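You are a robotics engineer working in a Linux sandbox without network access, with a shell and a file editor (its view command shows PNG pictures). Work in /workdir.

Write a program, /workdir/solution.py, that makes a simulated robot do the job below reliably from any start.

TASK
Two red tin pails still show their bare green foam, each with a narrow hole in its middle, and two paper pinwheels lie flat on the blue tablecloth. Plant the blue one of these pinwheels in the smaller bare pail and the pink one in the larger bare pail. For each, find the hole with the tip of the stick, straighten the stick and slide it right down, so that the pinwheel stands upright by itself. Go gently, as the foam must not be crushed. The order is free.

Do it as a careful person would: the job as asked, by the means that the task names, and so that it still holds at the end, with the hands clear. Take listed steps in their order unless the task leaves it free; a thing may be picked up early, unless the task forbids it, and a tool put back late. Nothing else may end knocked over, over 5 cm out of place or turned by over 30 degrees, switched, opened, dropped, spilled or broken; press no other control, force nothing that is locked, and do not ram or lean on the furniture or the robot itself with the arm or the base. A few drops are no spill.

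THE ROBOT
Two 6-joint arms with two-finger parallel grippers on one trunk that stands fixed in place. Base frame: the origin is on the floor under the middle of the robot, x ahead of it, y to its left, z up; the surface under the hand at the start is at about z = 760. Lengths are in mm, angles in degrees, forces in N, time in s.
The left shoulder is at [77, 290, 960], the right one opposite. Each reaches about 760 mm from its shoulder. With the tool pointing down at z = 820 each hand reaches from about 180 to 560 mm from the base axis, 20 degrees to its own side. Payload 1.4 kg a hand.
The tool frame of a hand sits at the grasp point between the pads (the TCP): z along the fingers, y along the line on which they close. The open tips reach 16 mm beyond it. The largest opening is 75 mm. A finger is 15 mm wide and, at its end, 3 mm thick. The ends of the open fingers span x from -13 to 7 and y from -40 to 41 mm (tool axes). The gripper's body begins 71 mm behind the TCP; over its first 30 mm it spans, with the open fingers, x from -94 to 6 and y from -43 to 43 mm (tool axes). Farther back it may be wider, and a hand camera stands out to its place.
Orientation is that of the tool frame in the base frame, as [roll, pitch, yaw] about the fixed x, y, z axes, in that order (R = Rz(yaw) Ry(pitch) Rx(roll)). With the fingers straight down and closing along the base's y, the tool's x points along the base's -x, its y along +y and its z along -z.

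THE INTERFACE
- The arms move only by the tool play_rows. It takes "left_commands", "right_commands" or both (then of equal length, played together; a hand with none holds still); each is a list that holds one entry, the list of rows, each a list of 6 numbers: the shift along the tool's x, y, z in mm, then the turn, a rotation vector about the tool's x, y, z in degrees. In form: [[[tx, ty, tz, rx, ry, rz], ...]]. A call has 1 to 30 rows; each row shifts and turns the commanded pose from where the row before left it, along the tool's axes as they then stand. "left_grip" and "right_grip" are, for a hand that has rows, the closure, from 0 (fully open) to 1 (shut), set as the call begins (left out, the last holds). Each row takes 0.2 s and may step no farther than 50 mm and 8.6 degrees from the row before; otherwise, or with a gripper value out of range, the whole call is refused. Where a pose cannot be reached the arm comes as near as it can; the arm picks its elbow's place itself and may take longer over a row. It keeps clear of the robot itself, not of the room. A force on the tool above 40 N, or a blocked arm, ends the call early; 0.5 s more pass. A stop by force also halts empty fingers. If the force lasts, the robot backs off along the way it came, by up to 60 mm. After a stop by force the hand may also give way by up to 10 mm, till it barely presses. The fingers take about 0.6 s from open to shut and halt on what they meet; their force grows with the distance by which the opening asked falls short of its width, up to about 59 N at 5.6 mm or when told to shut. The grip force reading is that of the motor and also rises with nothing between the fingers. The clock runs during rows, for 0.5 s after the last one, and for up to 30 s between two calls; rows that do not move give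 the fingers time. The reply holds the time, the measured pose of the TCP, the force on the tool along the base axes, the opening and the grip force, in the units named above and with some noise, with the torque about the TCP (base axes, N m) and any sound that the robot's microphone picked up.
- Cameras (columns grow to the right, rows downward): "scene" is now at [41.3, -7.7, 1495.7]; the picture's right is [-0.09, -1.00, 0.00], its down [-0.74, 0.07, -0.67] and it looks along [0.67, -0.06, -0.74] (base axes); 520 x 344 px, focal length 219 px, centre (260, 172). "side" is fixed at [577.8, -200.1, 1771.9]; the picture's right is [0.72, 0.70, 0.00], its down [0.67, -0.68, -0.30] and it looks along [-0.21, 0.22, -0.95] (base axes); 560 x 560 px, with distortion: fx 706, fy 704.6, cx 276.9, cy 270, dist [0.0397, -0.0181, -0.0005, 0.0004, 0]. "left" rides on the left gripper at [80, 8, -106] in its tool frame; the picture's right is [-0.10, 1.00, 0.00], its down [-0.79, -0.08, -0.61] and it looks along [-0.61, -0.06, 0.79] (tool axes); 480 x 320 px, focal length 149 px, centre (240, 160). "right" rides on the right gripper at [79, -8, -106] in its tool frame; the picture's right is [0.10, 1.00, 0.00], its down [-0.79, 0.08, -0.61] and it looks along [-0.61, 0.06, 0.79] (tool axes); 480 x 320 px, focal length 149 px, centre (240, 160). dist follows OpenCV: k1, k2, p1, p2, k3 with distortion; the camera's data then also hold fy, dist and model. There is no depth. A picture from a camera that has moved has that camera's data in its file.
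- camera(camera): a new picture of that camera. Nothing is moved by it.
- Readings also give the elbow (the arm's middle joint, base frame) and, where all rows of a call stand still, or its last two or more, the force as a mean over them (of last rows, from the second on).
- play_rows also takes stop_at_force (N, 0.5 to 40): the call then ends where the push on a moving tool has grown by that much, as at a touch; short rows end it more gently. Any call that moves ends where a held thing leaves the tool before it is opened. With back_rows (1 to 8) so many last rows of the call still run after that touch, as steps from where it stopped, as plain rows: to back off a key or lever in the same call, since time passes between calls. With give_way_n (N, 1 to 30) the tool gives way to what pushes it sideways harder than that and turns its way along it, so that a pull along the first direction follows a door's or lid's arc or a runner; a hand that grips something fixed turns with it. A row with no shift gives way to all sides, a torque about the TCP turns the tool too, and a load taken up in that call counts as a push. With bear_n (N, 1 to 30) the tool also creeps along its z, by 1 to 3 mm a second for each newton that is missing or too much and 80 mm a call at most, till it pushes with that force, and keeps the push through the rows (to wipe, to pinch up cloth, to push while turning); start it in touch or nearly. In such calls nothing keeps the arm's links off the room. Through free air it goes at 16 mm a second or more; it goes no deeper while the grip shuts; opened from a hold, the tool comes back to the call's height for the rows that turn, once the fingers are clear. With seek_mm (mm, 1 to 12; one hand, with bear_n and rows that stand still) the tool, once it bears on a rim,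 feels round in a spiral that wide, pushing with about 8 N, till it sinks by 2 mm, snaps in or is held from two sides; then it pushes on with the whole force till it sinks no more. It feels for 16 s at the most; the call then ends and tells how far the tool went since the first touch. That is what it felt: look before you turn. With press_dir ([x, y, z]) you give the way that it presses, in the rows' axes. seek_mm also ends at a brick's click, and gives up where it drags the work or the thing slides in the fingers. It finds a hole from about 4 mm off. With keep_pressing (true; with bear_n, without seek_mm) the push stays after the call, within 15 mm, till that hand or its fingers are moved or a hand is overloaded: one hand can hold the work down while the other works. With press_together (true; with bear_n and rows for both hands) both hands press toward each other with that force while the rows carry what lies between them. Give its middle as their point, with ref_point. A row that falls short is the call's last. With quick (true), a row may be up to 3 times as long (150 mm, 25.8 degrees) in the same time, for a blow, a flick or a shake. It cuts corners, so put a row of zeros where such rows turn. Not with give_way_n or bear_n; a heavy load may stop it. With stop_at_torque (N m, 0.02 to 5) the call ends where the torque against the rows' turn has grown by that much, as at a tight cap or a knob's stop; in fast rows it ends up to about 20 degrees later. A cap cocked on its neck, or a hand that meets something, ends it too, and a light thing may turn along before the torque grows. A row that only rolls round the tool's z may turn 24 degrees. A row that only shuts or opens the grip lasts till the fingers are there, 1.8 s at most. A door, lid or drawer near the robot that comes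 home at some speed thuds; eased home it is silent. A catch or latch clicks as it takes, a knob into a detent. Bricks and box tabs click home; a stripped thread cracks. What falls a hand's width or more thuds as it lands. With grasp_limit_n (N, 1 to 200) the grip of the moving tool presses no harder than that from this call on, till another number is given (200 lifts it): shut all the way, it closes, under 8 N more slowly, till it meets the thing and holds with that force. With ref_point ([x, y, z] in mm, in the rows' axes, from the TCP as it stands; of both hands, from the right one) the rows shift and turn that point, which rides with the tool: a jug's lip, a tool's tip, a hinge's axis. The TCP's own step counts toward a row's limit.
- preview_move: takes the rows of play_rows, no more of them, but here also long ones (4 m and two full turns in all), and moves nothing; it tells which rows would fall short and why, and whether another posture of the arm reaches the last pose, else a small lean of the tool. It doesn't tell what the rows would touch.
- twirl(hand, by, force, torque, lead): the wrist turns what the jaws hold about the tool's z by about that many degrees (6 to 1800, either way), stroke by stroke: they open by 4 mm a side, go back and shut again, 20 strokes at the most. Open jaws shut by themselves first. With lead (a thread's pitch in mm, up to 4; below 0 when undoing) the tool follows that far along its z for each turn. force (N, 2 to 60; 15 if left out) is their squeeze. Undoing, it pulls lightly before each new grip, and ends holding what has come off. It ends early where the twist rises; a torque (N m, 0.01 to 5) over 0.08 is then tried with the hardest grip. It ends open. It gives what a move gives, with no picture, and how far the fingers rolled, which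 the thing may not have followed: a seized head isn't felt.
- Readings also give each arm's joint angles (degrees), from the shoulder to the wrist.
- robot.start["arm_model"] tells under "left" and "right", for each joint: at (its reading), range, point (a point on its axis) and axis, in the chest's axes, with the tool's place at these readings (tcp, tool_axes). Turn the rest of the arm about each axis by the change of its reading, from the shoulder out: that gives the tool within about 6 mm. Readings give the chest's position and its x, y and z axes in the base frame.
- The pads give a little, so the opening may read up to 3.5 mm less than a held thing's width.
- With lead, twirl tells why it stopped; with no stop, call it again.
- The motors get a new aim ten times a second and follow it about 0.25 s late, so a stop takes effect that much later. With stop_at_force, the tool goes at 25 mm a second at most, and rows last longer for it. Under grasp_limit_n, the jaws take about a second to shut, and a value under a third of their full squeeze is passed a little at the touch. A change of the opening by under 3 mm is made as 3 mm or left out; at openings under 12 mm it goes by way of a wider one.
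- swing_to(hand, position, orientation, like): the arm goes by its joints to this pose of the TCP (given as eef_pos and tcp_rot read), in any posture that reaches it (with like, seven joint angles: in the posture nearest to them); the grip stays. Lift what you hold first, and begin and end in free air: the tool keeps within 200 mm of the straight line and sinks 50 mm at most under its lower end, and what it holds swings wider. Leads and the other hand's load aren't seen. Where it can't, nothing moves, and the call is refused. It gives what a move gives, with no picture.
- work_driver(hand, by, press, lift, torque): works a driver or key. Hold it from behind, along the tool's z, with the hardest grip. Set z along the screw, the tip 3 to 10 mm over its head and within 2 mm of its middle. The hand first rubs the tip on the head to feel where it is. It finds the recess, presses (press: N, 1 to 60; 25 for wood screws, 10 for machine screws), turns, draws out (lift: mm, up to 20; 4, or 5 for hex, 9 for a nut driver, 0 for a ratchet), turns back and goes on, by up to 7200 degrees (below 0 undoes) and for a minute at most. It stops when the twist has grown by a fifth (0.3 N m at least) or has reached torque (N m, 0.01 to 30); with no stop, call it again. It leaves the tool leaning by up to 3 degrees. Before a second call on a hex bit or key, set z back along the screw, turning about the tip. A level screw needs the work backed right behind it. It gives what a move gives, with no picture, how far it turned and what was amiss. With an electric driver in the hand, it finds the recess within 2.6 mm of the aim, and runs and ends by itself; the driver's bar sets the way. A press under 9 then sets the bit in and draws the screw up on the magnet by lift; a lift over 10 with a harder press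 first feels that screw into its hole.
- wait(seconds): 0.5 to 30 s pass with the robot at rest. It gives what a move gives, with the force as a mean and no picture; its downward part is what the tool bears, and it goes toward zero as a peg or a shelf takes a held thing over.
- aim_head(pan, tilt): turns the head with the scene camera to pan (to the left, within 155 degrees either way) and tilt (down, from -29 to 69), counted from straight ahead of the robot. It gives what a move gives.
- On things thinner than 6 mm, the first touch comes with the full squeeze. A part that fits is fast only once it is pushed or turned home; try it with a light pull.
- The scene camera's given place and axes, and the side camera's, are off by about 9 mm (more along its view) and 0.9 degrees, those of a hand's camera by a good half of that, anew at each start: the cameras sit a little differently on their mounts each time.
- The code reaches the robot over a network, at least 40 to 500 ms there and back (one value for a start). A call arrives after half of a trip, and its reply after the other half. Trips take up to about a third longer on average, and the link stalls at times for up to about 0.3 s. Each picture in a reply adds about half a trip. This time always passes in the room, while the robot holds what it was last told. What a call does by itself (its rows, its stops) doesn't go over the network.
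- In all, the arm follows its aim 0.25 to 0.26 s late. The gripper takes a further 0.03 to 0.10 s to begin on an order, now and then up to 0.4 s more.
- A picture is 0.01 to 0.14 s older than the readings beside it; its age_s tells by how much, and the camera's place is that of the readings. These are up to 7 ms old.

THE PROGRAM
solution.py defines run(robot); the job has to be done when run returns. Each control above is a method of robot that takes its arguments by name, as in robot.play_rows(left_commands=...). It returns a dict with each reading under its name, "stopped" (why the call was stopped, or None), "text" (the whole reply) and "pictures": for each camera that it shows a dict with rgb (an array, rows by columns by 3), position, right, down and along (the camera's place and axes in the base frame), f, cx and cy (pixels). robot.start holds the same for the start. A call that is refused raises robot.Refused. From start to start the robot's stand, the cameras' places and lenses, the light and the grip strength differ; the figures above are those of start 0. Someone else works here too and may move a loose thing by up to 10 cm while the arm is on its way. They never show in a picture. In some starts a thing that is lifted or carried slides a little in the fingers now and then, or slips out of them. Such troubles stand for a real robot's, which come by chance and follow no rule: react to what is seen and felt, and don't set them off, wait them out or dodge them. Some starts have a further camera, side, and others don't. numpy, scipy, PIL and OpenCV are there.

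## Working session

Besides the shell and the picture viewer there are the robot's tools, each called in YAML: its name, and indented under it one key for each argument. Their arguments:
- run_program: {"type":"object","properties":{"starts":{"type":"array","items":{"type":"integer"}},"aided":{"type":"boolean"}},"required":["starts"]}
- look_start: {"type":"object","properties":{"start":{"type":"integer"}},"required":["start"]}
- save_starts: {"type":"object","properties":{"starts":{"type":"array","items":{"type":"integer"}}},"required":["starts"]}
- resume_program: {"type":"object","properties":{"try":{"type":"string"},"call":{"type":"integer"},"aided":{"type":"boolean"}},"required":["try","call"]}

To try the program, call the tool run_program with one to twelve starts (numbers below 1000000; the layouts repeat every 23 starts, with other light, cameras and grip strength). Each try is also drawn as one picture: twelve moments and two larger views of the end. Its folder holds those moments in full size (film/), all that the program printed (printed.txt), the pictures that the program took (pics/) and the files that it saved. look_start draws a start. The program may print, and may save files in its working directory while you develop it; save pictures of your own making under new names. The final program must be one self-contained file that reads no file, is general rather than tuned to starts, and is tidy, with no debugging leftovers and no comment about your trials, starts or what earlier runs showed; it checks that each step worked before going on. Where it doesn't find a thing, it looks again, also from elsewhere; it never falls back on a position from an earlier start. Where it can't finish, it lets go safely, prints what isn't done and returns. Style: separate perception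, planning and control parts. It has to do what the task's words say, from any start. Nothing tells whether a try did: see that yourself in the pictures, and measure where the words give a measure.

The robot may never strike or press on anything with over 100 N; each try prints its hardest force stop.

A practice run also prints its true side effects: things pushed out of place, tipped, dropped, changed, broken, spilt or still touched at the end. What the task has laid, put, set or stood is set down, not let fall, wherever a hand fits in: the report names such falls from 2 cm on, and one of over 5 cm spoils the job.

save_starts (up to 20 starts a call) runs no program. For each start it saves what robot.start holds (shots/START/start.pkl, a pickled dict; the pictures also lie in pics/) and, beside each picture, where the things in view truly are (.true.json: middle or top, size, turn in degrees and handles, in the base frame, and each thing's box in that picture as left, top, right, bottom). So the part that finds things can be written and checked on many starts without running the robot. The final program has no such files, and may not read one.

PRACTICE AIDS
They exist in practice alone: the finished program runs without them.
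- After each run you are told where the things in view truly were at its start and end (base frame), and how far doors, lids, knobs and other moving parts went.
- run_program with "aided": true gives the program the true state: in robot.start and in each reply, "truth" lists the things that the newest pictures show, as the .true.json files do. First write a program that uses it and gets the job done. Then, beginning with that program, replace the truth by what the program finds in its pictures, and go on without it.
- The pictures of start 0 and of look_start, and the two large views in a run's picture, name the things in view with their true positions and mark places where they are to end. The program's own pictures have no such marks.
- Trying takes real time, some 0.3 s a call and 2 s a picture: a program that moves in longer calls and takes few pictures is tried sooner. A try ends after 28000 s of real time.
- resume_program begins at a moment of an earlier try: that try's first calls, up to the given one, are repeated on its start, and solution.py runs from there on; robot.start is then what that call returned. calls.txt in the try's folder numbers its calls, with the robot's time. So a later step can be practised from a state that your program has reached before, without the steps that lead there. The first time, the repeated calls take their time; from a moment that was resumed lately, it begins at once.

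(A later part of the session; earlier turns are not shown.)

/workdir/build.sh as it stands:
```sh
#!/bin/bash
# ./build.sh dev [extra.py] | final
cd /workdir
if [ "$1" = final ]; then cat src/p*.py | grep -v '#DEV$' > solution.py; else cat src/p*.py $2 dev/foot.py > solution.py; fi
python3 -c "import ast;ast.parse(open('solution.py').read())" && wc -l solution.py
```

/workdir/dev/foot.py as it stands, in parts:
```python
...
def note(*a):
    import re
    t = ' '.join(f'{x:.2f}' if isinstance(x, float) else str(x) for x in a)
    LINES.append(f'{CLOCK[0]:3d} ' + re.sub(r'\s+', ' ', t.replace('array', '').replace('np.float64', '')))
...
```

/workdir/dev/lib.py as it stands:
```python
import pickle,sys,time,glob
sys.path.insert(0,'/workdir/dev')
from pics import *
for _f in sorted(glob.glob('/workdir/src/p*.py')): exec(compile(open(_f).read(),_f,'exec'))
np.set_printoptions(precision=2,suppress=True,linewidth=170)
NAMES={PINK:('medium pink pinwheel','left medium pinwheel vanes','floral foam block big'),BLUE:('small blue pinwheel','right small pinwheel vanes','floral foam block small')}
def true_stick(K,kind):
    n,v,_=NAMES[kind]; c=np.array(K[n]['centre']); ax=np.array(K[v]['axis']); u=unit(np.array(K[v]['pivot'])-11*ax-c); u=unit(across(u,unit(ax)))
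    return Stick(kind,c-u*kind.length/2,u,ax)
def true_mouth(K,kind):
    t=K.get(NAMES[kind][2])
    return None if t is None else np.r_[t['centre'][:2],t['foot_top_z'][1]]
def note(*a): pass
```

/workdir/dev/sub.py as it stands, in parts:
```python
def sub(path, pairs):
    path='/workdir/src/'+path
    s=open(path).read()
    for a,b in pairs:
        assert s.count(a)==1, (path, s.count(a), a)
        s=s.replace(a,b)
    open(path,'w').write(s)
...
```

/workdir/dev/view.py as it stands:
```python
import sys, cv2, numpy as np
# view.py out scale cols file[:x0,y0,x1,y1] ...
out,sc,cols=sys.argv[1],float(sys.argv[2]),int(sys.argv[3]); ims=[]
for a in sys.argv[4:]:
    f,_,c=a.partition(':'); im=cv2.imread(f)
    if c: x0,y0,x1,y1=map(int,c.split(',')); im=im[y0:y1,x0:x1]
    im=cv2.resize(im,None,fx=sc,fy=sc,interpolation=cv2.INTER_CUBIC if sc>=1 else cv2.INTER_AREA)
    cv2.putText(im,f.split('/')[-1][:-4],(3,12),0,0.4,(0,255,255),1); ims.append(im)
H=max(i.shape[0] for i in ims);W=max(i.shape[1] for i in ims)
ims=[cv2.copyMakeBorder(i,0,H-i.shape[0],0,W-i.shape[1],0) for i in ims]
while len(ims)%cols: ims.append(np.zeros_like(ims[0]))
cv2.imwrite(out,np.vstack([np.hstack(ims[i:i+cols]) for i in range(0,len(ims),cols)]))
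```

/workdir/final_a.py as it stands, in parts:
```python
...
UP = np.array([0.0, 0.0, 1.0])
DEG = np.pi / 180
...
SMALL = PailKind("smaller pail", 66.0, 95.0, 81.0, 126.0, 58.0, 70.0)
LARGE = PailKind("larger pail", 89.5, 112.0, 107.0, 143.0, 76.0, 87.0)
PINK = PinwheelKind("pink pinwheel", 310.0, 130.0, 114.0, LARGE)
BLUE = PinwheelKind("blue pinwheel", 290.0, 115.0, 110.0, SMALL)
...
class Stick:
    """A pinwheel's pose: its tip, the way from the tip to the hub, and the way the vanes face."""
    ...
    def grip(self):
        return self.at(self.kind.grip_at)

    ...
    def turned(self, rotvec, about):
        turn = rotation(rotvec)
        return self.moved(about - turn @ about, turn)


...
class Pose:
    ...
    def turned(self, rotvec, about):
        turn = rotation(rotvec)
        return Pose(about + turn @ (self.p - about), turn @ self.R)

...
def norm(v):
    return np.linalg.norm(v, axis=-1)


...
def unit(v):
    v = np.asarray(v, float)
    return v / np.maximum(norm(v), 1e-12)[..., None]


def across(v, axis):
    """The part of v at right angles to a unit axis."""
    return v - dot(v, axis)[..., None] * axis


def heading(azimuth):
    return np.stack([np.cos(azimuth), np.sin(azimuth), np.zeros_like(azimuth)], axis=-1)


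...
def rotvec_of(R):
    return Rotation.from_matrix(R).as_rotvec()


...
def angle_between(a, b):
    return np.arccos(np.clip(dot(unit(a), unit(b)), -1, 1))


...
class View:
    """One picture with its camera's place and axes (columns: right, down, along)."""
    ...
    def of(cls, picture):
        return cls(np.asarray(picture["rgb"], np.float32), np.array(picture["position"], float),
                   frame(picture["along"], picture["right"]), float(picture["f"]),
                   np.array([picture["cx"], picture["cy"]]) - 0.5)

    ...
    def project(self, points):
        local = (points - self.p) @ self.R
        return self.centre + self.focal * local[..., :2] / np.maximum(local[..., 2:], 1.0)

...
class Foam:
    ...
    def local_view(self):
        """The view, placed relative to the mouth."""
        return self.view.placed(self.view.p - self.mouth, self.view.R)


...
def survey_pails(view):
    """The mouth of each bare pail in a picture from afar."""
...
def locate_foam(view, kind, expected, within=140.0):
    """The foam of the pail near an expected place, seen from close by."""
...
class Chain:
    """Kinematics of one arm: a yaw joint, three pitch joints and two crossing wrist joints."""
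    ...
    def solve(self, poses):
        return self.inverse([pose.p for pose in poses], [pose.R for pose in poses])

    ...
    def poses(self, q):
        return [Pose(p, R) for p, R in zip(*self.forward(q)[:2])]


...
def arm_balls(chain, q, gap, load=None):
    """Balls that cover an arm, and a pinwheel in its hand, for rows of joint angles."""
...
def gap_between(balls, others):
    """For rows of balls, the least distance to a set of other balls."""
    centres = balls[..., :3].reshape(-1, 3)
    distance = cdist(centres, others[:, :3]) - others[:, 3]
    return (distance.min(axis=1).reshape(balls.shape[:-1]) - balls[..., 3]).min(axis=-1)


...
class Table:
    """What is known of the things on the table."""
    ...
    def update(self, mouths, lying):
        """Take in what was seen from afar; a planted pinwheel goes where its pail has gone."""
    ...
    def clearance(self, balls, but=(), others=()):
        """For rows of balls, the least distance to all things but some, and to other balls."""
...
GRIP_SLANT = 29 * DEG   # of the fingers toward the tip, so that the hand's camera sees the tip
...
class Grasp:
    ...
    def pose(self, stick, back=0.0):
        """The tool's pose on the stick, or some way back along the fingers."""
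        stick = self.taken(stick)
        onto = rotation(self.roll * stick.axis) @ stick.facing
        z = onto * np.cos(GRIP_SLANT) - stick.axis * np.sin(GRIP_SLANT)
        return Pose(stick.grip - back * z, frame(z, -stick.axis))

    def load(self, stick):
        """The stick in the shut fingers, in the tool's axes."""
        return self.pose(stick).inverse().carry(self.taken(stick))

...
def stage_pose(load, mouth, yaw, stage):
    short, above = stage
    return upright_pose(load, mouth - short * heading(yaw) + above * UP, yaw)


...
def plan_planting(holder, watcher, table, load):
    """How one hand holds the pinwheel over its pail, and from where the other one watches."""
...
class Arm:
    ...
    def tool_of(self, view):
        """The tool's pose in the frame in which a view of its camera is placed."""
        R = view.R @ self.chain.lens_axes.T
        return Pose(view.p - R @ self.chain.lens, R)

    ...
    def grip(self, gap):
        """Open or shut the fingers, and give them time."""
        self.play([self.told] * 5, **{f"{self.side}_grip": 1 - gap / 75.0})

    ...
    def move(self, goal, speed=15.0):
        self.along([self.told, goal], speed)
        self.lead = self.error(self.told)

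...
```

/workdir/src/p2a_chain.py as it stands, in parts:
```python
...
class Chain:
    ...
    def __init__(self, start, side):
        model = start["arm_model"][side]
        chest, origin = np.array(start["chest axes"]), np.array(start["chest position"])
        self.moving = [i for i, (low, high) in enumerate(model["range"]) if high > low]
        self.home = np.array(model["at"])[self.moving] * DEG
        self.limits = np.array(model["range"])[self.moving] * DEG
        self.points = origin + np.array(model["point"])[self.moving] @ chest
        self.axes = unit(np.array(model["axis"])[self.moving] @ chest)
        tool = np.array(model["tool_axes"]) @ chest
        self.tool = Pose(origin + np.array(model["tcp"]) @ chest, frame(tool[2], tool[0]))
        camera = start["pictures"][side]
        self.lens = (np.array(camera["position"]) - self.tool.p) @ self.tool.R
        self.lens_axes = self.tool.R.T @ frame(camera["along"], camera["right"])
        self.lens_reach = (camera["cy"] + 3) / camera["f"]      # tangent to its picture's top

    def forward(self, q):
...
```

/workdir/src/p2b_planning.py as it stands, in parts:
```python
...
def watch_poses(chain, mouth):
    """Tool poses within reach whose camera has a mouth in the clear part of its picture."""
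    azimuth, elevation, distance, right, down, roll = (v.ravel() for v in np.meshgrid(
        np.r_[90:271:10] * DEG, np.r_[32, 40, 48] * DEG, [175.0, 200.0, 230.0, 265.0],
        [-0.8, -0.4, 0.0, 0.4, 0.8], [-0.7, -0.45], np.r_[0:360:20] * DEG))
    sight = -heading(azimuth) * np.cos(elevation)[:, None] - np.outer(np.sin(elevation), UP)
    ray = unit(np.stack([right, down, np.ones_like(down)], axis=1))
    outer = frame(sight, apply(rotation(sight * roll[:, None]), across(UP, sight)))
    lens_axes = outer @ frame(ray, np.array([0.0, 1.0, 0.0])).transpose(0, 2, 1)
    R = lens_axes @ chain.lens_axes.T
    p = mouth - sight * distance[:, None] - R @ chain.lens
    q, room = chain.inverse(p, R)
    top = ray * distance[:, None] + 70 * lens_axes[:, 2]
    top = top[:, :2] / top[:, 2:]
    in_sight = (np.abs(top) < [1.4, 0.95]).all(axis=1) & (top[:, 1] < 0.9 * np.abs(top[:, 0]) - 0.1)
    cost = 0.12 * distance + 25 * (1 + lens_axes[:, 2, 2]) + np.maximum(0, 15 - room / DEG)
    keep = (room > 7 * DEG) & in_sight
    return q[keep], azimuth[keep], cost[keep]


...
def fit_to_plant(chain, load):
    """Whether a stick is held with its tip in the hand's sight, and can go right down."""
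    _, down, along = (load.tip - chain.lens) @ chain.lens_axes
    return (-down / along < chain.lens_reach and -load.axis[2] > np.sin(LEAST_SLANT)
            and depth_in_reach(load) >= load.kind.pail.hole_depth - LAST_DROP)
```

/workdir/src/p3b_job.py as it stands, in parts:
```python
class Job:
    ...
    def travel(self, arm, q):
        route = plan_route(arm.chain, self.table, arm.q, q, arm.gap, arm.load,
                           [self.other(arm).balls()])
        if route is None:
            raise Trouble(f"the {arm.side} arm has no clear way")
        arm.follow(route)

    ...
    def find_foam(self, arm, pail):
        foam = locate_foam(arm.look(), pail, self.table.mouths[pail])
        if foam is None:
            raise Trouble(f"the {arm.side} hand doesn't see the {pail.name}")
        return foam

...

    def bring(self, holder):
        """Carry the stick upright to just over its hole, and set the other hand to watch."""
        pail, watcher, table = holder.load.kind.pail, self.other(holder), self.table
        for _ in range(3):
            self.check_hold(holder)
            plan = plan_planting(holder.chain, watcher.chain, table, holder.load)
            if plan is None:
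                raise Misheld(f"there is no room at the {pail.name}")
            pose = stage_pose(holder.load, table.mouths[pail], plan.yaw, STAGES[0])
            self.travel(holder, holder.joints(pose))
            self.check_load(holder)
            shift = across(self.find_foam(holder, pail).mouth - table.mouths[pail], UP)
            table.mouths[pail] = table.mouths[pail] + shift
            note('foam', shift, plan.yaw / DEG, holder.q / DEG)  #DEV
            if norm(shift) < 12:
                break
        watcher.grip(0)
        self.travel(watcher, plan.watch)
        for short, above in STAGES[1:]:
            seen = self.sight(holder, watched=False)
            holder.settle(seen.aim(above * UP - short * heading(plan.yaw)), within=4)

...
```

```bash
cd /workdir; P=runs/036_start3114/pics; python3 dev/view.py m.png 1.2 3 $P/183_right.png $P/186_right.png $P/234_right.png $P/238_right.png $P/241_right.png $P/254_right.png $P/255_left.png $P/335_right.png $P/336_left.png; cat dev/pics.py; cat $P/254_right.json
```

```text
import pickle,sys,cv2,numpy as np
def load(run):
    return [(e[3],e[1],e[2]['pictures'][e[1]],e[4]) for e in pickle.load(open(f'/workdir/runs/{run}/log.pkl','rb')) if e[0]=='cam']
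def sheet(ims,cols,out='/workdir/dev/m.png',sc=1):
    ims=[cv2.resize(np.ascontiguousarray(i),None,fx=sc,fy=sc,interpolation=cv2.INTER_CUBIC if sc>=1 else cv2.INTER_AREA) for i in ims]
    H=max(i.shape[0] for i in ims);W=max(i.shape[1] for i in ims)
    ims=[cv2.copyMakeBorder(i,0,H-i.shape[0],0,W-i.shape[1],0) for i in ims]
    while len(ims)%cols: ims.append(np.zeros_like(ims[0]))
    cv2.imwrite(out,np.vstack([np.hstack(ims[i:i+cols]) for i in range(0,len(ims),cols)])[...,::-1])
{"position": [472.9, -283.2, 968.3], "right": [-0.7939, 0.6052, 0.0583], "down": [-0.0312, -0.1365, 0.9902], "along": [0.6073, 0.7842, 0.1273], "f": 148.8, "cx": 240.0, "cy": 160.0, "age_s": 0.029}
```

View /workdir/m.png

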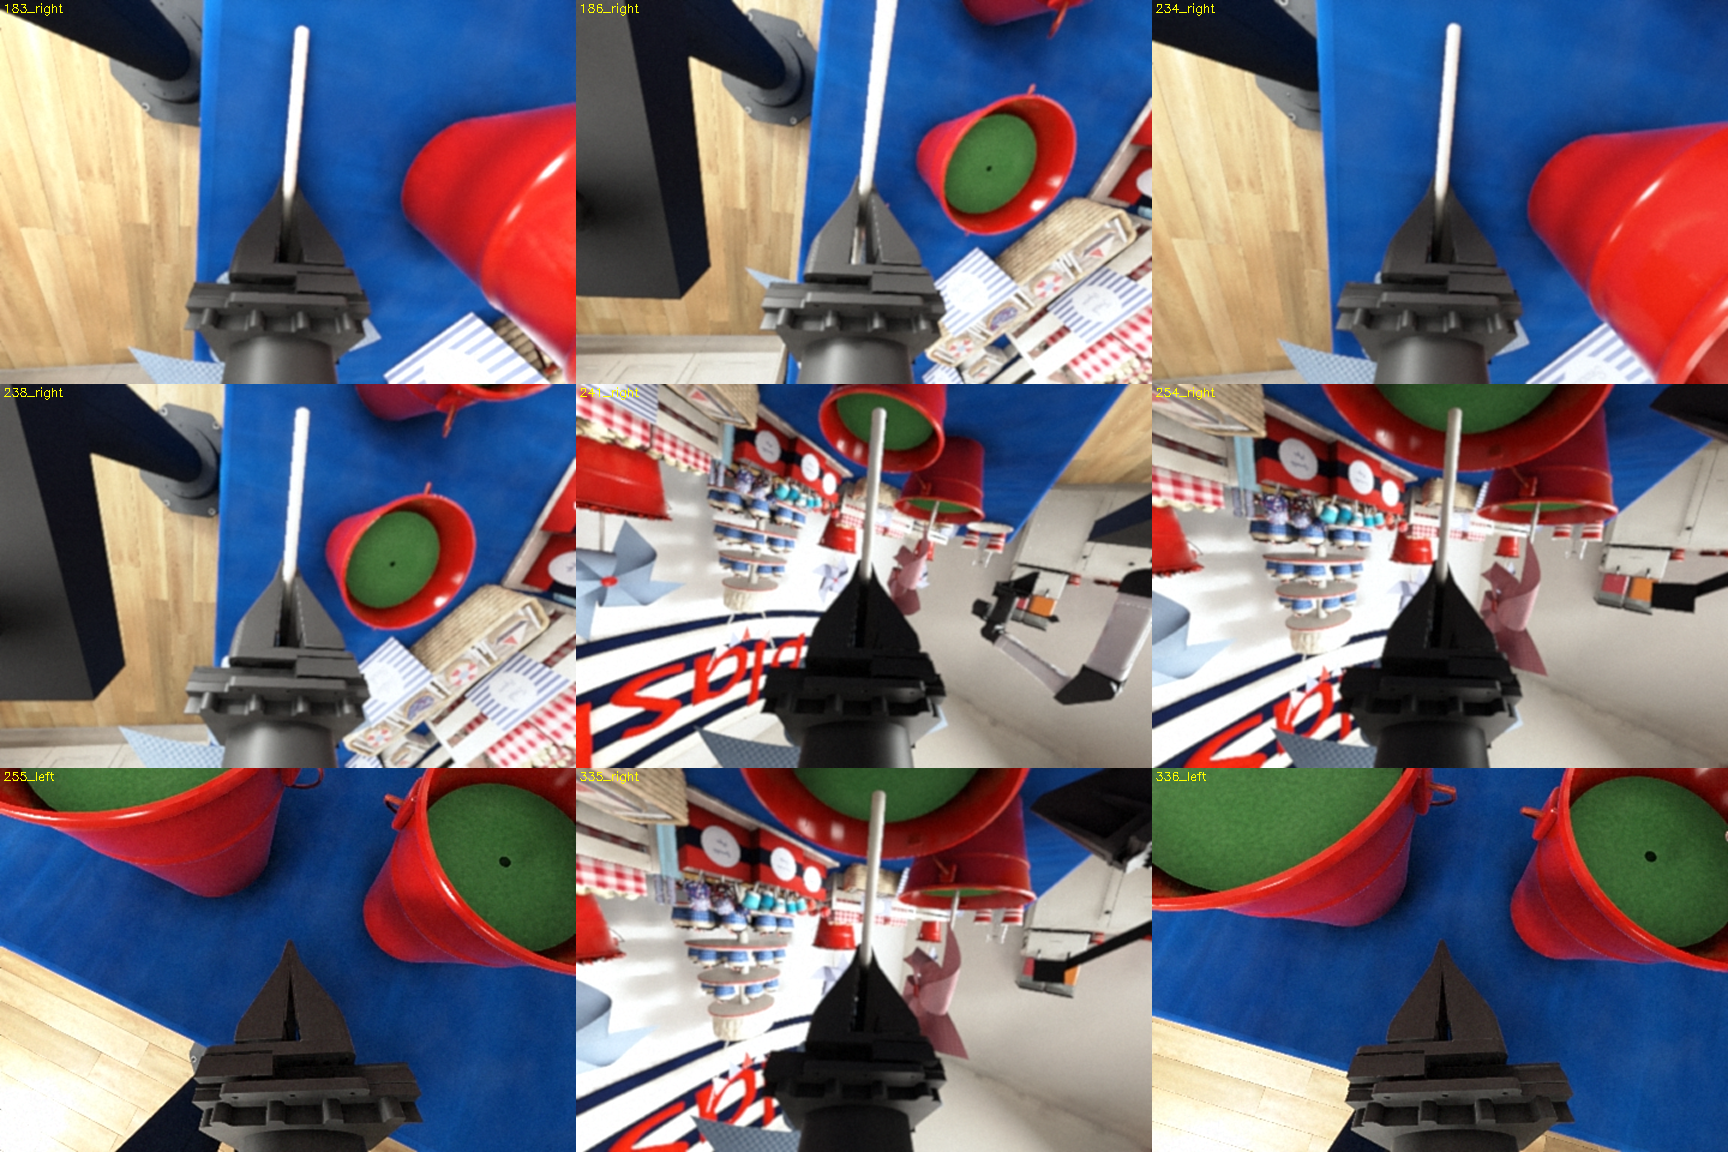

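```bash
cd /workdir/dev; cat > t40.py <<'EOF'
from lib import *
import json, os, re
def pic(f):
    d = json.load(open(f[:-4] + '.json')); d['rgb'] = cv2.imread(f)[..., ::-1]; return View.of(d)
for d in sorted(glob.glob('../runs/' + sys.argv[1])):
    fs = sorted(glob.glob(d + '/pics/*.png'), key=lambda f: int(os.path.basename(f).split('_')[0]))
    fs = [(int(os.path.basename(f).split('_')[0]), os.path.basename(f)[:-4].split('_')[1], f) for f in fs]
    mouths = {}; out = []; last = None
    for i, (n, cam, f) in enumerate(fs):
        if cam == 'scene' and n:
            mouths.update(survey_pails(pic(f))); last = None
        if n and i and fs[i-1][0] == n - 1 and {cam, fs[i-1][1]} == {'left', 'right'} and last is None:
            last = n; v = pic(f); pail = LARGE if cam == 'right' else SMALL
            foam = locate_foam(v, pail, mouths[pail])
            if foam is None: out.append(f'{n} none'); continue
            lv = foam.local_view(); t = lambda view, P: (view.project(P) - view.centre) / view.focal
            out.append(f"{n}{cam[0]} exp{t(v, mouths[pail])} got{t(lv, np.zeros(3))} top{t(lv, 70 * UP)} d{norm(lv.p):.0f} dp{foam.mouth - mouths[pail]} rot{norm(rotvec_of(lv.R @ v.R.T)) / DEG:.1f}")
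    print(d[-4:], '\n     '.join(out[:3]))
EOF
python3 t40.py '036*'
```

```text
3105 60r exp[-0.81 -0.44] got[-0.84 -0.44] top[-1.31 -0.74] d258 dp[-1.88  1.8  11.69] rot0.8
     176l exp[ 0.72 -0.38] got[ 0.76 -0.37] top[ 1.32 -0.74] d224 dp[-0.43 -3.03  5.89] rot0.8
3106 57r exp[-0.78 -0.54] got[-0.82 -0.41] top[-1.37 -0.44] d262 dp[-16.27  10.5   -7.5 ] rot4.1
     207l exp[ 0.36 -0.3 ] got[ 0.35 -0.35] top[ 0.69 -0.33] d260 dp[ 9.98 18.06  6.08] rot1.6
3107 55r exp[-0.76 -0.35] got[-0.63 -0.33] top[-1.02 -0.46] d268 dp[  2.24 -13.15 -10.33] rot3.1
     174l exp[ 0.79 -0.44] got[ 0.88 -0.43] top[ 1.55 -0.65] d256 dp[-9.97  2.74  5.86] rot2.6
3108 59r exp[-0.75 -0.5 ] got[-0.87 -0.42] top[-1.29 -0.73] d263 dp[-9.11  3.05 -0.52] rot6.5
     235l exp[ 0.52 -0.88] got[ 0.42 -0.88] top[ 0.91 -1.47] d235 dp[-5.09 23.66  5.12] rot3.4
     415l exp[ 0.83 -0.49] got[ 0.75 -0.49] top[ 1.29 -0.95] d225 dp[-3.99 22.93  3.67] rot3.1
3109 71r exp[-0.75 -0.46] got[-0.56 -0.52] top[-0.95 -0.6 ] d288 dp[ 28.15  -3.28 -23.93] rot5.7
     192l exp[ 0.35 -0.36] got[ 0.45 -0.36] top[ 0.83 -0.33] d250 dp[ 0.7   5.77 13.29] rot2.7
3110 63r exp[-0.79 -0.22] got[-0.64 -0.33] top[-1.04 -0.43] d277 dp[26.16 -7.74 -4.93] rot6.2
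     188l exp[ 0.75 -0.37] got[ 0.91 -0.38] top[ 1.47 -0.52] d279 dp[  7.19 -18.77  -5.46] rot3.8
     217l exp[ 0.76 -0.42] got[ 0.94 -0.47] top[ 1.47 -0.79] d279 dp[  5.46 -16.19  -5.86] rot4.3
3111 54r exp[-0.83 -0.44] got[-0.71 -0.49] top[-1.04 -0.77] d280 dp[ 17.93 -18.1  -11.91] rot1.7
     164l exp[ 0.76 -0.44] got[ 0.84 -0.45] top[ 1.45 -0.87] d234 dp[ 2.97 -5.08  6.56] rot0.8
3112 63r exp[-0.81 -0.45] got[-0.73 -0.45] top[-1.21 -0.48] d274 dp[ 2.86  1.03 -5.27] rot2.2
     179l exp[ 0.82 -0.49] got[ 0.91 -0.48] top[ 1.56 -0.68] d275 dp[-12.42  -7.02   8.42] rot2.8
3113 60r exp[ 0.73 -0.53] got[ 0.8  -0.54] top[ 1.29 -0.75] d264 dp[12.26  0.42  3.23] rot1.3
     355l exp[ 0.75 -0.44] got[ 0.71 -0.5 ] top[ 1.12 -0.84] d285 dp[26.67  7.85 -3.27] rot2.5
3114 61r exp[-0.81 -0.43] got[-0.62 -0.54] top[-0.91 -0.84] d267 dp[ 11.26 -38.79  -6.48] rot0.4
     255l exp[ 0.93 -0.57] got[ 1.21 -0.55] top[ 2.66 -1.36] d213 dp[-15.43 -12.66  14.38] rot3.5
     336l exp[ 0.85 -0.58] got[ 1.18 -0.58] top[ 2.64 -1.45] d208 dp[-15.39 -15.35  15.92] rot3.4
3115 64r exp[-0.82 -0.45] got[-0.87 -0.4 ] top[-1.48 -0.4 ] d258 dp[-13.62   0.59   5.46] rot2.1
     183l exp[ 0.78 -0.51] got[ 0.9  -0.46] top[ 1.6  -0.66] d262 dp[-15.25 -15.93  16.63] rot2.7
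3116 61r exp[-0.69 -0.46] got[-0.88 -0.51] top[-1.37 -0.84] d267 dp[10.87 26.04  7.95] rot1.8
     168l exp[ 0.78 -0.33] got[ 0.84 -0.45] top[ 1.49 -0.67] d255 dp[ 3.18 22.64  7.01] rot2.8
```

```bash
cd /workdir; for s in 3108 3110 3113; do echo $s; ls runs/036_start$s/pics | grep png | sed 's/.png//; s/_left/l/; s/_right/r/; s/_scene/S/' | sort -n | tr '\n' ' '; echo; done; P=runs/036_start3108/pics;  Q=runs/036_start3110/pics; python3 dev/view.py m.png 1 3 $P/234_right.png $P/235_left.png $Q/187_right.png $Q/188_left.png $Q/216_right.png $Q/217_left.png
```

```text
3108
000S 000_side 000l 000r 006S 011l 016l 019l 034l 038l 042l 043l 046l 047l 052l 056l 058l 059r 074l 075r 081l 082r 091r 119r 126S 130r 133r 136r 154r 158r 184S 187r 191r 193r 210r 213r 217r 218r 220r 221r 223r 224r 229r 232r 234r 235l 249r 250l 291S 294r 297r 299r 313r 316r 320r 321r 323r 324r 326r 327r 331r 364S 367r 370r 373r 390r 393r 396r 397r 399r 400r 402r 403r 408r 411r 414r 415l 426r 427l 433r 434l 442l 463l 
3110
000S 000_side 000l 000r 005S 010l 014l 016l 038l 042l 046l 047l 050l 051l 056l 060l 062l 063r 074l 075r 081l 082r 094r 134r 141S 146r 151r 155r 166r 169r 173r 174r 176r 177r 182r 185r 187r 188l 189r 197S 199r 200r 202r 203r 205r 206r 211r 213r 216r 217l 218r 225S 227r 228r 230r 231r 233r 234r 239r 241r 245r 246l 247r 275S 278r 281r 284r 295r 298r 302r 303r 305r 306r 310r 313r 316r 317l 327r 328l 335r 336l 349r 350l 363r 364l 372r 373l 382l 403l 
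3113
000S 000_side 000l 000r 005S 010l 014l 017l 035l 040l 044l 045l 048l 049l 054l 057l 059l 060r 073l 074r 082l 083r 096l 097r 113l 114r 121l 122r 135l 136r 154l 155r 163l 164r 175l 176r 189l 190r 199l 200r 211l 212r 227l 228r 237l 238r 250l 251r 266l 267r 273l 274r 283r 310r 316S 319r 323r 326r 336r 340r 343r 344r 349r 352r 354r 355l 364r 365l 370r 371l 383r 384l 392r 393l 399r 400l 409l 435l 
```

View /workdir/m.png

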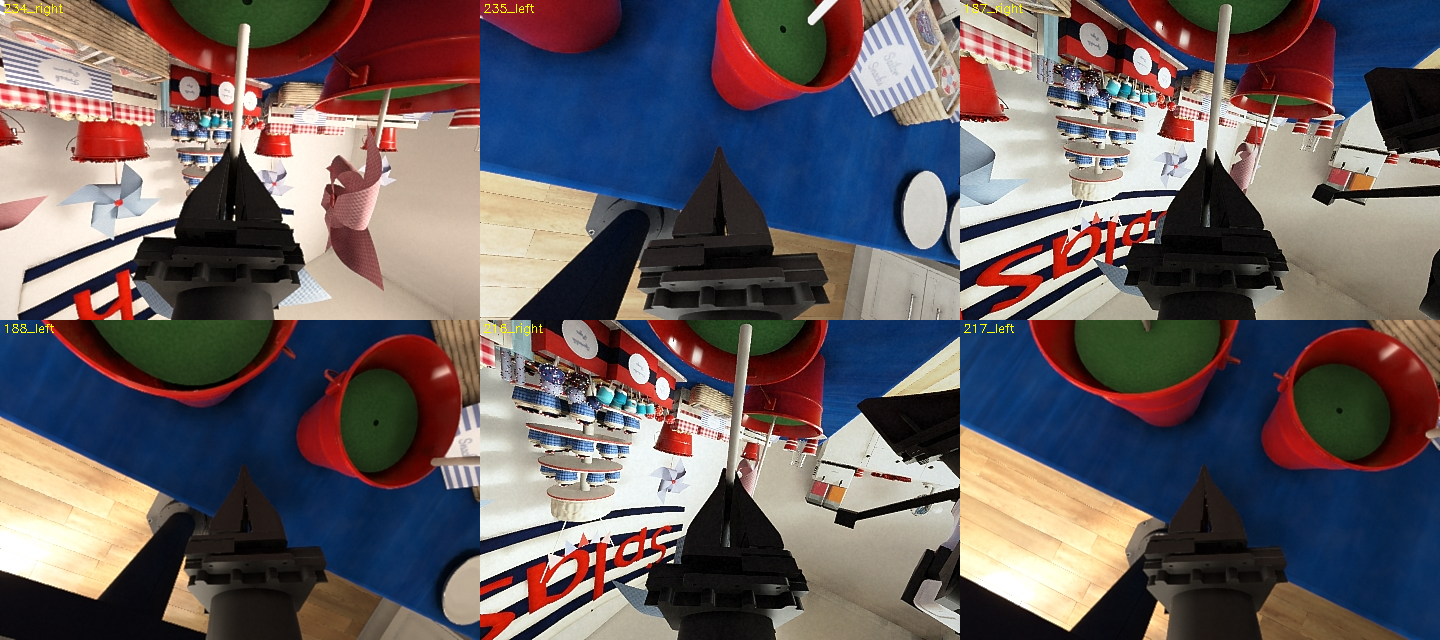

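```bash
cd /workdir/dev; ls ../shots | tr '\n' ' '; cat > t41.py <<'EOF'
from lib import *
import json, os
def pic(f):
    d = json.load(open(f[:-4] + '.json')); d['rgb'] = cv2.imread(f)[..., ::-1]; return View.of(d)
start = pickle.load(open('../shots/0/start.pkl', 'rb'))
chains = {s: Chain(start, s) for s in ('left', 'right')}
rng = np.random.default_rng(1)
for d in sorted(glob.glob('../runs/036*'))[:int(sys.argv[1])]:
    f = sorted(glob.glob(d + '/pics/00[56]_scene.png'))[0]
    mouths = survey_pails(pic(f)); table = Table(); table.update(mouths, {})
    line = d[-4:]
    for kind, side, other in ((PINK, 'left', 'right'), (BLUE, 'right', 'left')):
        s = GRIP_SLANT + rng.uniform(-5, 3) * DEG; ax = -np.array([np.cos(s), 0, np.sin(s)]); load = Stick(kind, -kind.grip_at * ax, ax, unit(across(np.array([0, 0, 1.]), ax)))
        t0 = time.time(); plan = plan_planting(chains[side], chains[other], table, load); t0 = time.time() - t0
        ch = chains[other]; pose = ch.poses([plan.watch])[0]; lens = pose.p + pose.R @ ch.lens; R = pose.R @ ch.lens_axes
        m = mouths[kind.pail]; t = lambda P: ((P - lens) @ R)[:2] / ((P - lens) @ R)[2]
        balls = arm_balls(ch, plan.watch, 0); hb = arm_balls(chains[side], chains[side].solve([stage_pose(load, m, plan.yaw, (0, 0))])[0], 8, load)
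        az = np.arctan2(*(lens - m)[1::-1])
        line += f" | yaw{plan.yaw / DEG:4.0f} apart{abs(np.sin(az - plan.yaw)):.2f} c{plan.cost:3.0f} m{t(m)} top{t(m + 70 * UP)} d{norm(m - lens):.0f} cl{table.clearance(balls)[0]:.0f}/{gap_between(balls, hb[0])[0]:.0f} rm{ch.solve([pose])[1][0] / DEG:.0f} {t0:.0f}s"
        table.planted[kind] = Stick(kind, m - kind.pail.hole_depth * UP, UP, heading(plan.yaw))
    print(line)
EOF
python3 t41.py 12
```

```text
0 1 10 11 12 13 14 15 16 17 18 19 2 20 21 22 3 4 5 6 7 8 9 3105 | yaw -60 apart1.00 c 38 m[-0.8  -0.45] top[-1.27 -0.78] d265 cl63/89 rm31 3s | yaw  50 apart0.98 c 32 m[ 0.8  -0.45] top[ 1.39 -0.86] d230 cl66/92 rm15 1s
3106 | yaw -30 apart0.98 c 49 m[-0.8  -0.45] top[-1.31 -0.49] d265 cl62/62 rm22 1s | yaw  10 apart0.87 c 57 m[ 0.4 -0.7] top[ 0.91 -0.92] d230 cl55/78 rm11 0s
3107 | yaw -50 apart1.00 c 37 m[-0.8  -0.45] top[-1.33 -0.65] d265 cl63/89 rm27 2s | yaw  40 apart0.98 c 36 m[ 0.8  -0.45] top[ 1.38 -0.66] d265 cl58/115 rm28 0s
3108 | yaw -60 apart1.00 c 36 m[-0.8  -0.45] top[-1.27 -0.78] d265 cl63/89 rm29 3s | yaw  40 apart0.98 c 33 m[ 0.8  -0.45] top[ 1.39 -0.86] d230 cl56/92 rm12 0s
3109 | yaw -30 apart0.98 c 51 m[-0.8  -0.45] top[-1.36 -0.49] d265 cl66/97 rm24 1s | yaw  40 apart0.98 c 50 m[ 0.4 -0.7] top[ 0.91 -0.92] d230 cl55/96 rm22 0s
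3110 | yaw -60 apart1.00 c 37 m[-0.8  -0.45] top[-1.27 -0.78] d265 cl63/89 rm26 2s | yaw  50 apart0.98 c 35 m[ 0.8  -0.45] top[ 1.39 -0.86] d230 cl66/92 rm12 1s
3111 | yaw -60 apart1.00 c 37 m[-0.8  -0.45] top[-1.27 -0.78] d265 cl63/89 rm32 3s | yaw  40 apart0.98 c 32 m[ 0.8  -0.45] top[ 1.39 -0.86] d230 cl55/92 rm13 1s
3112 | yaw -30 apart0.98 c 50 m[-0.8  -0.45] top[-1.36 -0.49] d265 cl66/95 rm22 1s | yaw  10 apart0.87 c 51 m[ 0.4  -0.45] top[ 0.77 -0.57] d265 cl64/87 rm14 0s
3113 | yaw -60 apart1.00 c 38 m[-0.8  -0.45] top[-1.27 -0.78] d265 cl63/89 rm24 3s | yaw  40 apart0.98 c 36 m[ 0.4 -0.7] top[ 0.91 -0.92] d230 cl55/105 rm26 0s
3114 | yaw -60 apart1.00 c 38 m[-0.8  -0.45] top[-1.27 -0.78] d265 cl63/89 rm31 3s | yaw  50 apart0.98 c 32 m[ 0.8  -0.45] top[ 1.39 -0.86] d230 cl66/92 rm15 1s
3115 | yaw -30 apart0.98 c 58 m[-0.8  -0.45] top[-1.36 -0.49] d265 cl66/99 rm23 1s | yaw  20 apart0.94 c 52 m[ 0.4  -0.45] top[ 0.77 -0.57] d265 cl62/103 rm13 0s
3116 | yaw -60 apart1.00 c 40 m[-0.8  -0.45] top[-1.27 -0.78] d265 cl63/89 rm21 3s | yaw  40 apart0.98 c 36 m[ 0.4 -0.7] top[ 0.91 -0.92] d230 cl55/111 rm27 0s
```

```bash
cd /workdir/dev; cp -r ../src ../src_036; cat > e1.py <<'EOF'
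from sub import sub
sub('../src/p2b_planning.py', [
('''        [-0.8, -0.4, 0.0, 0.4, 0.8], [-0.7, -0.45], np.r_[0:360:20] * DEG))''',
 '''        [-0.7, -0.5, -0.3, 0.3, 0.5, 0.7], [-0.55, -0.35], np.r_[0:360:20] * DEG))'''),
('''    in_sight = (np.abs(top) < [1.4, 0.95]).all(axis=1) & (top[:, 1] < 0.9 * np.abs(top[:, 0]) - 0.1)
    cost = 0.12 * distance + 25 * (1 + lens_axes[:, 2, 2]) + np.maximum(0, 15 - room / DEG)
    keep = (room > 7 * DEG) & in_sight
''', '''    margin = (np.arctan(chain.lens_reach) - np.arctan(np.abs(top))).min(axis=1) / DEG
    cost = (0.12 * distance + 25 * (1 + lens_axes[:, 2, 2]) + np.maximum(0, 15 - room / DEG)
            + 2 * np.maximum(0, 10 - margin))
    keep = (room > 7 * DEG) & (margin > 4) & (top[:, 1] < 0.9 * np.abs(top[:, 0]) - 0.1)
'''),
('''-down / along < chain.lens_reach and''', '''-down / along < chain.lens_reach[1] and'''),
])
sub('../src/p2a_chain.py', [
('''        self.lens_reach = (camera["cy"] + 3) / camera["f"]      # tangent to its picture's top
''', '''        # tangents to the side and the top of its picture
        self.lens_reach = (np.array([camera["cx"], camera["cy"]]) + 3) / camera["f"]
''')])
sub('../src/p3b_job.py', [
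('''        watcher.grip(0)
        self.travel(watcher, plan.watch)
''', '''        self.watch_from(watcher, plan.watch, pail)
'''),
('''    def bring(self, holder):
''', '''    def watch_from(self, watcher, q, pail):
        """Take a hand to its place, and turn it about its lens till it sees a mouth as planned."""
        watcher.grip(0)
        self.travel(watcher, q)
        told, view = watcher.told, self.find_foam(watcher, pail).local_view()
        lens = told.p + told.R @ watcher.chain.lens
        seen = told.R @ watcher.tool_of(view).R.T @ unit(-view.p)
        pose = told.turned(np.cross(unit(self.table.mouths[pail] - lens), seen), lens)
        note('watch', angle_between(self.table.mouths[pail] - lens, seen) / DEG, watcher.chain.solve([pose])[1] / DEG)  #DEV
        if watcher.chain.solve([pose])[1][0] > 0:
            watcher.move(pose, speed=8)

    def bring(self, holder):
''')])
EOF
python3 e1.py; python3 t41.py 12
```

```text
3105 | yaw -60 apart1.00 c 39 m[-0.7  -0.35] top[-1.14 -0.64] d265 cl58/124 rm33 4s | yaw  50 apart0.98 c 36 m[ 0.7  -0.35] top[ 1.1  -0.61] d265 cl79/105 rm20 1s
3106 | yaw -30 apart0.98 c 52 m[-0.7  -0.55] top[-1.17 -0.6 ] d265 cl59/67 rm21 1s | yaw  10 apart0.87 c 56 m[ 0.5  -0.35] top[ 0.89 -0.47] d265 cl68/88 rm14 0s
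3107 | yaw -50 apart0.98 c 39 m[-0.7  -0.35] top[-1.14 -0.64] d265 cl58/133 rm24 2s | yaw  40 apart0.98 c 37 m[ 0.5  -0.55] top[ 1.02 -0.76] d230 cl52/105 rm25 0s
3108 | yaw -60 apart1.00 c 38 m[-0.7  -0.35] top[-1.14 -0.64] d265 cl58/124 rm31 3s | yaw  40 apart0.98 c 36 m[ 0.7  -0.35] top[ 1.2  -0.68] d230 cl55/92 rm14 1s
3109 | yaw -30 apart0.98 c 53 m[-0.7  -0.55] top[-1.17 -0.6 ] d265 cl59/67 rm22 1s | yaw  20 apart0.94 c 51 m[ 0.5  -0.35] top[ 0.89 -0.47] d265 cl66/95 rm14 0s
3110 | yaw -60 apart1.00 c 39 m[-0.7  -0.35] top[-1.14 -0.64] d265 cl58/124 rm27 3s | yaw  50 apart0.98 c 37 m[ 0.7  -0.35] top[ 1.1  -0.61] d265 cl79/105 rm18 1s
3111 | yaw -60 apart1.00 c 39 m[-0.7  -0.35] top[-1.14 -0.64] d265 cl58/124 rm34 3s | yaw  40 apart0.98 c 35 m[ 0.7  -0.35] top[ 1.2  -0.68] d230 cl55/92 rm15 1s
3112 | yaw -30 apart0.98 c 52 m[-0.7  -0.55] top[-1.17 -0.6 ] d265 cl59/66 rm21 1s | yaw  20 apart0.94 c 50 m[ 0.5  -0.35] top[ 0.89 -0.47] d265 cl65/102 rm14 0s
3113 | yaw -60 apart1.00 c 40 m[-0.7  -0.35] top[-1.14 -0.64] d265 cl58/124 rm24 2s | yaw  40 apart0.98 c 37 m[ 0.5  -0.55] top[ 1.02 -0.76] d230 cl52/105 rm28 1s
3114 | yaw -60 apart1.00 c 39 m[-0.7  -0.35] top[-1.14 -0.64] d265 cl58/124 rm32 3s | yaw  40 apart0.98 c 37 m[ 0.5  -0.55] top[ 1.02 -0.76] d230 cl52/105 rm31 1s
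3115 | yaw -30 apart0.98 c 60 m[-0.7  -0.55] top[-1.17 -0.6 ] d265 cl59/68 rm22 1s | yaw  20 apart0.94 c 50 m[ 0.5  -0.35] top[ 0.89 -0.47] d265 cl62/100 rm13 0s
3116 | yaw -60 apart1.00 c 41 m[-0.7  -0.35] top[-1.14 -0.64] d265 cl58/124 rm22 3s | yaw  40 apart0.98 c 37 m[ 0.5  -0.55] top[ 1.02 -0.76] d230 cl52/112 rm25 0s
```

```bash
cd /workdir; ./build.sh dev; cat dev/foot.py; cat dev/summ2.py
```

```text
1666 solution.py


import pickle, traceback
np.set_printoptions(precision=2, suppress=True, linewidth=250)
KNOWN, LOG, LINES, CLOCK = {}, [], [], [0, 0]
NAMES = {PINK: ('medium pink pinwheel', 'left medium pinwheel vanes', 'floral foam block big'), BLUE: ('small blue pinwheel', 'right small pinwheel vanes', 'floral foam block small')}
def note(*a):
    import re
    t = ' '.join(f'{x:.2f}' if isinstance(x, float) else str(x) for x in a)
    LINES.append(f'{CLOCK[0]:3d} ' + re.sub(r'\s+', ' ', t.replace('array', '').replace('np.float64', '')))
def truth(kind):
    try:
        n, v, f = NAMES[kind]; c = np.array(KNOWN[n]['centre']); ax = np.array(KNOWN[v]['axis']); u = unit(np.array(KNOWN[v]['pivot']) - 11 * ax - c); u = unit(across(u, unit(ax)))
        m = np.r_[KNOWN[f]['centre'][:2], KNOWN[f]['foot_top_z'][1]]
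        return f"T {(c - u * kind.length / 2 - m).round(1)} {(u[:2] / DEG).round(1)} m{m} {KNOWN[f]['tilt']}"
    except KeyError:
        return ''
def held(arm):
    l = arm.load; out = f"L {-l.tip @ l.axis:.1f} s {np.arcsin(-l.axis[2]) / DEG:.1f} g {l.at(-l.tip @ l.axis).round(1)} gap {arm.gap}"
    try:
        n, v, f = NAMES[l.kind]; c = np.array(KNOWN[n]['centre']); ax = np.array(KNOWN[v]['axis']); u = unit(np.array(KNOWN[v]['pivot']) - 11 * ax - c); u = unit(across(u, unit(ax)))
        t = arm.pose.inverse().carry(Stick(l.kind, c - u * l.kind.length / 2, u, ax))
        out += f" | TL {-t.tip @ t.axis:.1f} s {np.arcsin(-t.axis[2]) / DEG:.1f} g {t.at(-t.tip @ t.axis).round(1)}"
    except KeyError: pass
    return out
class Hook(BaseException): pass
JOBS = []
_init = Job.__init__
def _keep(self, robot): JOBS.append(self); _init(self, robot)
Job.__init__ = _keep
class Recorder:
    def __init__(s, robot):
        s.robot, s.start, s.Refused, s.old = robot, robot.start, robot.Refused, []
        if 'REPLAY' in globals():
            s.old = pickle.load(open(f'/workdir/runs/{REPLAY[0]}/log.pkl', 'rb'))[:REPLAY[1] + 1]
            s.start = s.old.pop(0)[2]
        s.armed = 'experiment' in globals()
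        s.take('start', {}, s.start)
    def take(s, name, kw, r):
        for t in r.get('truth', []):
            n = t['name']
            if n == 'floral foam block': n += ' big' if t['size'][0] > 150 else ' small'
            KNOWN[n] = t
        LOG.append((name, kw, r, {k: KNOWN[k] for k in sum(NAMES.values(), ()) if k in KNOWN}))
        if r.get('stopped') or 'short' in r.get('text', '') or 'sound' in r.get('text', ''): note('TEXT', [l for l in r['text'].split('\n') if not l.startswith(('left_', 'right_', 'chest', 'head'))][:6])
    def __getattr__(s, name):
        def call(**kw):
            if s.old:
                old = s.old.pop(0); assert old[0] == name, (old[0], name); r = old[2]
                if not s.old: LINES.clear()
            elif s.armed:
                s.armed = False; raise Hook()
            else: r = getattr(s.robot, name)(**kw)
            CLOCK[0] += 1; s.take(name, kw, r); return r
        return call
main = run
def run(robot):
    try:
        try: main(Recorder(robot))
        except Hook: experiment(JOBS[-1])
    except Exception:
        note('CRASH', traceback.format_exc()[-700:])
    finally:
        pickle.dump(LOG, open('log.pkl', 'wb')); open('notes.txt', 'w').write('\n'.join(LINES) + '\n')
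        print('\n'.join(l[:110] for l in LINES if 'CRASH' in l)[-600:])
import sys,re,glob
for f in sorted(sum((glob.glob(f'/workdir/runs/{a}*/notes.txt') for a in sys.argv[1:]),[])):
    out=[]; two=None; n=0; first=None; lean=''
    for l in open(f):
        w=l.split()
        if len(w)<2: continue
        if w[1]=='shut': first=None; n=0; two=None
        if w[1]=='LOAD' and first is None: first=f'L{float(w[3]):.0f}'
        if w[1]=='two': m=re.search(r'\] L (\S+) s (\S+)',l); two=f'{float(m[1]):.0f}/{float(m[2]):.0f}'
        if w[1]=='lean': lean='%.0f'%(sum(float(x)**2 for x in re.findall(r'-?\d+\.\d*',l)[:2])**.5)
        if w[1]=='ENTER': n+=1
        if w[1]=='SLIDE': out.append(f'[{first}>{two} n{n} l{lean} {float(w[2]):.0f}/{float(w[3]):.0f}]')
        if w[1]=='DONE': out.append(w[2]+('' if w[4]=='True' else '?'))
        if w[1] in('TROUBLE','CRASH'): out.append(f'<{w[0]} {first}>{two} '+' '.join(x for x in w[2:] if x not in('the','pinwheel'))[:40]+'>')
    print(f.split('/')[-2],' '.join(out)[:420])
```

run_program:
  starts: [3114,3110,3108,3113]
  aided: true

```text
start 3114: the program ran to its end; ended at 407 s after 247 calls; force stops 0; side effects: none; picture: runs/037_start3114/film.png
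truly, at the start (base frame, mm): small blue pinwheel middle [382.0, -240.0, 793.0], turned 5.0 degrees; small right foam hole top [550.0, -175.0, 785.0], turned -90.0 degrees; medium pink pinwheel middle [435.0, 251.0, 797.0], turned -172.0 degrees; floral foam block middle [550.0, -175.0, 810.0], turned -90.0 degrees; small tin pail middle [550.0, -175.0, 823.0], turned -90.0 degrees; floral foam block middle [530.0, 90.0, 818.0], turned -88.0 degrees; medium tin pail middle [530.0, 90.0, 831.0], turned -90.0 degrees; right small pinwheel vanes middle [393.0, -372.0, 790.0], turned to 7.3 degrees (shut 0.0, open 360.0); right small pail handle middle [591.0, -175.0, 827.0], turned to -0.0 degrees (shut 0.0, open 266.0); left medium pail handle middle [578.0, 90.0, 828.0], turned to -0.0 degrees (shut 0.0, open 276.0); left medium pinwheel vanes middle [415.0, 392.0, 793.0], turned to 9.2 degrees (shut 0.0, open 360.0)
truly, at the end (base frame, mm): small blue pinwheel middle [551.0, -174.0, 930.0], turned 139.0 degrees; small right foam hole top [550.0, -175.0, 785.0], turned -89.0 degrees; medium pink pinwheel middle [531.0, 90.0, 940.0], turned 58.0 degrees; side plate middle [430.0, -740.0, 770.0], turned -90.0 degrees; right small pinwheel vanes middle [569.0, -152.0, 1059.0], turned to 27.6 degrees (shut 0.0, open 360.0); side plate middle [430.0, 740.0, 770.0], turned -90.0 degrees; floral foam block middle [550.0, -175.0, 810.0], turned -89.0 degrees; small tin pail middle [550.0, -175.0, 823.0], turned -90.0 degrees
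truly, parts that move: right small pinwheel vanes turns from 0 (shut) to 360 (open) degrees: 7.3 at the start, 7.3 to 27.6 on the way, 27.6 at the end; right small pail handle turns from 0 (shut) to 266 (open) degrees: -0 at the start, -0 to -0 on the way, -0 at the end; left medium pail handle turns from 0 (shut) to 276 (open) degrees: -0 at the start, -0 to -0 on the way, -0 at the end; left medium pinwheel vanes turns from 0 (shut) to 360 (open) degrees: 9.2 at the start, 7.2 to 9.2 on the way, 7.3 at the end

start 3110: the program ran to its end; ended at 517 s after 430 calls; force stops 0; side effects: none; picture: runs/037_start3110/film.png
truly, at the start (base frame, mm): small blue pinwheel middle [432.0, -240.0, 793.0], turned 5.0 degrees; medium pink pinwheel middle [485.0, 251.0, 797.0], turned -172.0 degrees; right small pinwheel vanes middle [443.0, -372.0, 790.0], turned to 7.3 degrees (shut 0.0, open 360.0); floral foam block middle [580.0, 90.0, 818.0], turned -88.0 degrees; medium tin pail middle [580.0, 90.0, 831.0], turned -90.0 degrees; left medium pail handle middle [628.0, 90.0, 828.0], turned to -0.0 degrees (shut 0.0, open 276.0); side plate middle [480.0, -740.0, 770.0], turned -90.0 degrees; left medium pinwheel vanes middle [465.0, 392.0, 793.0], turned to 9.2 degrees (shut 0.0, open 360.0)
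truly, at the end (base frame, mm): small blue pinwheel middle [606.0, -170.0, 930.0], turned 131.0 degrees; medium pink pinwheel middle [579.0, 88.0, 940.0], turned 84.0 degrees; side plate middle [480.0, -740.0, 770.0], turned -90.0 degrees
truly, parts that move: right small pinwheel vanes turns from 0 (shut) to 360 (open) degrees: 7.3 at the start, 7.3 to 12.5 on the way, 12.5 at the end; left medium pail handle turns from 0 (shut) to 276 (open) degrees: -0 at the start, -0 to -0 on the way, -0 at the end; left medium pinwheel vanes turns from 0 (shut) to 360 (open) degrees: 9.2 at the start, -5.3 to 14 on the way, 8.5 at the end; right small pail handle turns from 0 (shut) to 266 (open) degrees: -0 at the start, -0 to -0 on the way, -0 at the end

start 3108: the program ran to its end; ended at 383 s after 314 calls; force stops 0; side effects: none; picture: runs/037_start3108/film.png
truly, at the start (base frame, mm): small blue pinwheel middle [382.0, -240.0, 793.0], turned 5.0 degrees; small right foam hole top [550.0, -175.0, 785.0], turned -90.0 degrees; medium pink pinwheel middle [435.0, 251.0, 797.0], turned -172.0 degrees; floral foam block middle [530.0, 90.0, 818.0], turned -88.0 degrees; medium tin pail middle [530.0, 90.0, 831.0], turned -90.0 degrees; floral foam block middle [550.0, -175.0, 810.0], turned -90.0 degrees; small tin pail middle [550.0, -175.0, 823.0], turned -90.0 degrees; right small pinwheel vanes middle [393.0, -372.0, 790.0], turned to 7.3 degrees (shut 0.0, open 360.0); left medium pail handle middle [578.0, 90.0, 828.0], turned to -0.0 degrees (shut 0.0, open 276.0); right small pail handle middle [591.0, -175.0, 827.0], turned to -0.0 degrees (shut 0.0, open 266.0); left medium pinwheel vanes middle [415.0, 393.0, 793.0], turned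 to 9.2 degrees (shut 0.0, open 360.0)
truly, at the end (base frame, mm): small blue pinwheel middle [550.0, -169.0, 930.0], turned 156.0 degrees; small right foam hole top [549.0, -170.0, 785.0], turned -89.0 degrees; medium pink pinwheel middle [536.0, 88.0, 940.0], turned 59.0 degrees; right small pinwheel vanes middle [561.0, -144.0, 1059.0], turned to 9.9 degrees (shut 0.0, open 360.0); side plate middle [430.0, 740.0, 770.0], turned -90.0 degrees; small tin pail middle [550.0, -175.0, 823.0], turned -90.0 degrees; side plate middle [430.0, -740.0, 770.0], turned -90.0 degrees; floral foam block middle [549.0, -170.0, 810.0], turned -89.0 degrees
truly, parts that move: right small pinwheel vanes turns from 0 (shut) to 360 (open) degrees: 7.3 at the start, 7.3 to 9.9 on the way, 9.9 at the end; left medium pail handle turns from 0 (shut) to 276 (open) degrees: -0 at the start, -0 to -0 on the way, -0 at the end; right small pail handle turns from 0 (shut) to 266 (open) degrees: -0 at the start, -0 to -0 on the way, -0 at the end; left medium pinwheel vanes turns from 0 (shut) to 360 (open) degrees: 9.2 at the start, 7.9 to 9.2 on the way, 7.9 at the end

start 3113: the program ran to its end; ended at 376 s after 256 calls; force stops 0; side effects: none; picture: runs/037_start3113/film.png
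truly, at the start (base frame, mm): small blue pinwheel middle [432.0, -240.0, 793.0], turned 5.0 degrees; medium pink pinwheel middle [485.0, 251.0, 797.0], turned -172.0 degrees; right small pinwheel vanes middle [443.0, -372.0, 790.0], turned to 7.3 degrees (shut 0.0, open 360.0); floral foam block middle [580.0, 90.0, 818.0], turned -88.0 degrees; medium tin pail middle [580.0, 90.0, 831.0], turned -90.0 degrees; left medium pail handle middle [628.0, 90.0, 828.0], turned to -0.0 degrees (shut 0.0, open 276.0); side plate middle [480.0, -740.0, 770.0], turned -90.0 degrees; left medium pinwheel vanes middle [465.0, 393.0, 793.0], turned to 9.2 degrees (shut 0.0, open 360.0)
truly, at the end (base frame, mm): small blue pinwheel middle [599.0, -177.0, 930.0], turned 153.0 degrees; medium pink pinwheel middle [581.0, 92.0, 940.0], turned 68.0 degrees
truly, parts that move: right small pinwheel vanes turns from 0 (shut) to 360 (open) degrees: 7.3 at the start, 3.6 to 18.5 on the way, 18 at the end; left medium pail handle turns from 0 (shut) to 276 (open) degrees: -0 at the start, -0 to -0 on the way, -0 at the end; left medium pinwheel vanes turns from 0 (shut) to 360 (open) degrees: 9.2 at the start, 3.9 to 9.2 on the way, 3.9 at the end; right small pail handle turns from 0 (shut) to 266 (open) degrees: -0 at the start, -0 to -0 on the way, -0 at the end
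```

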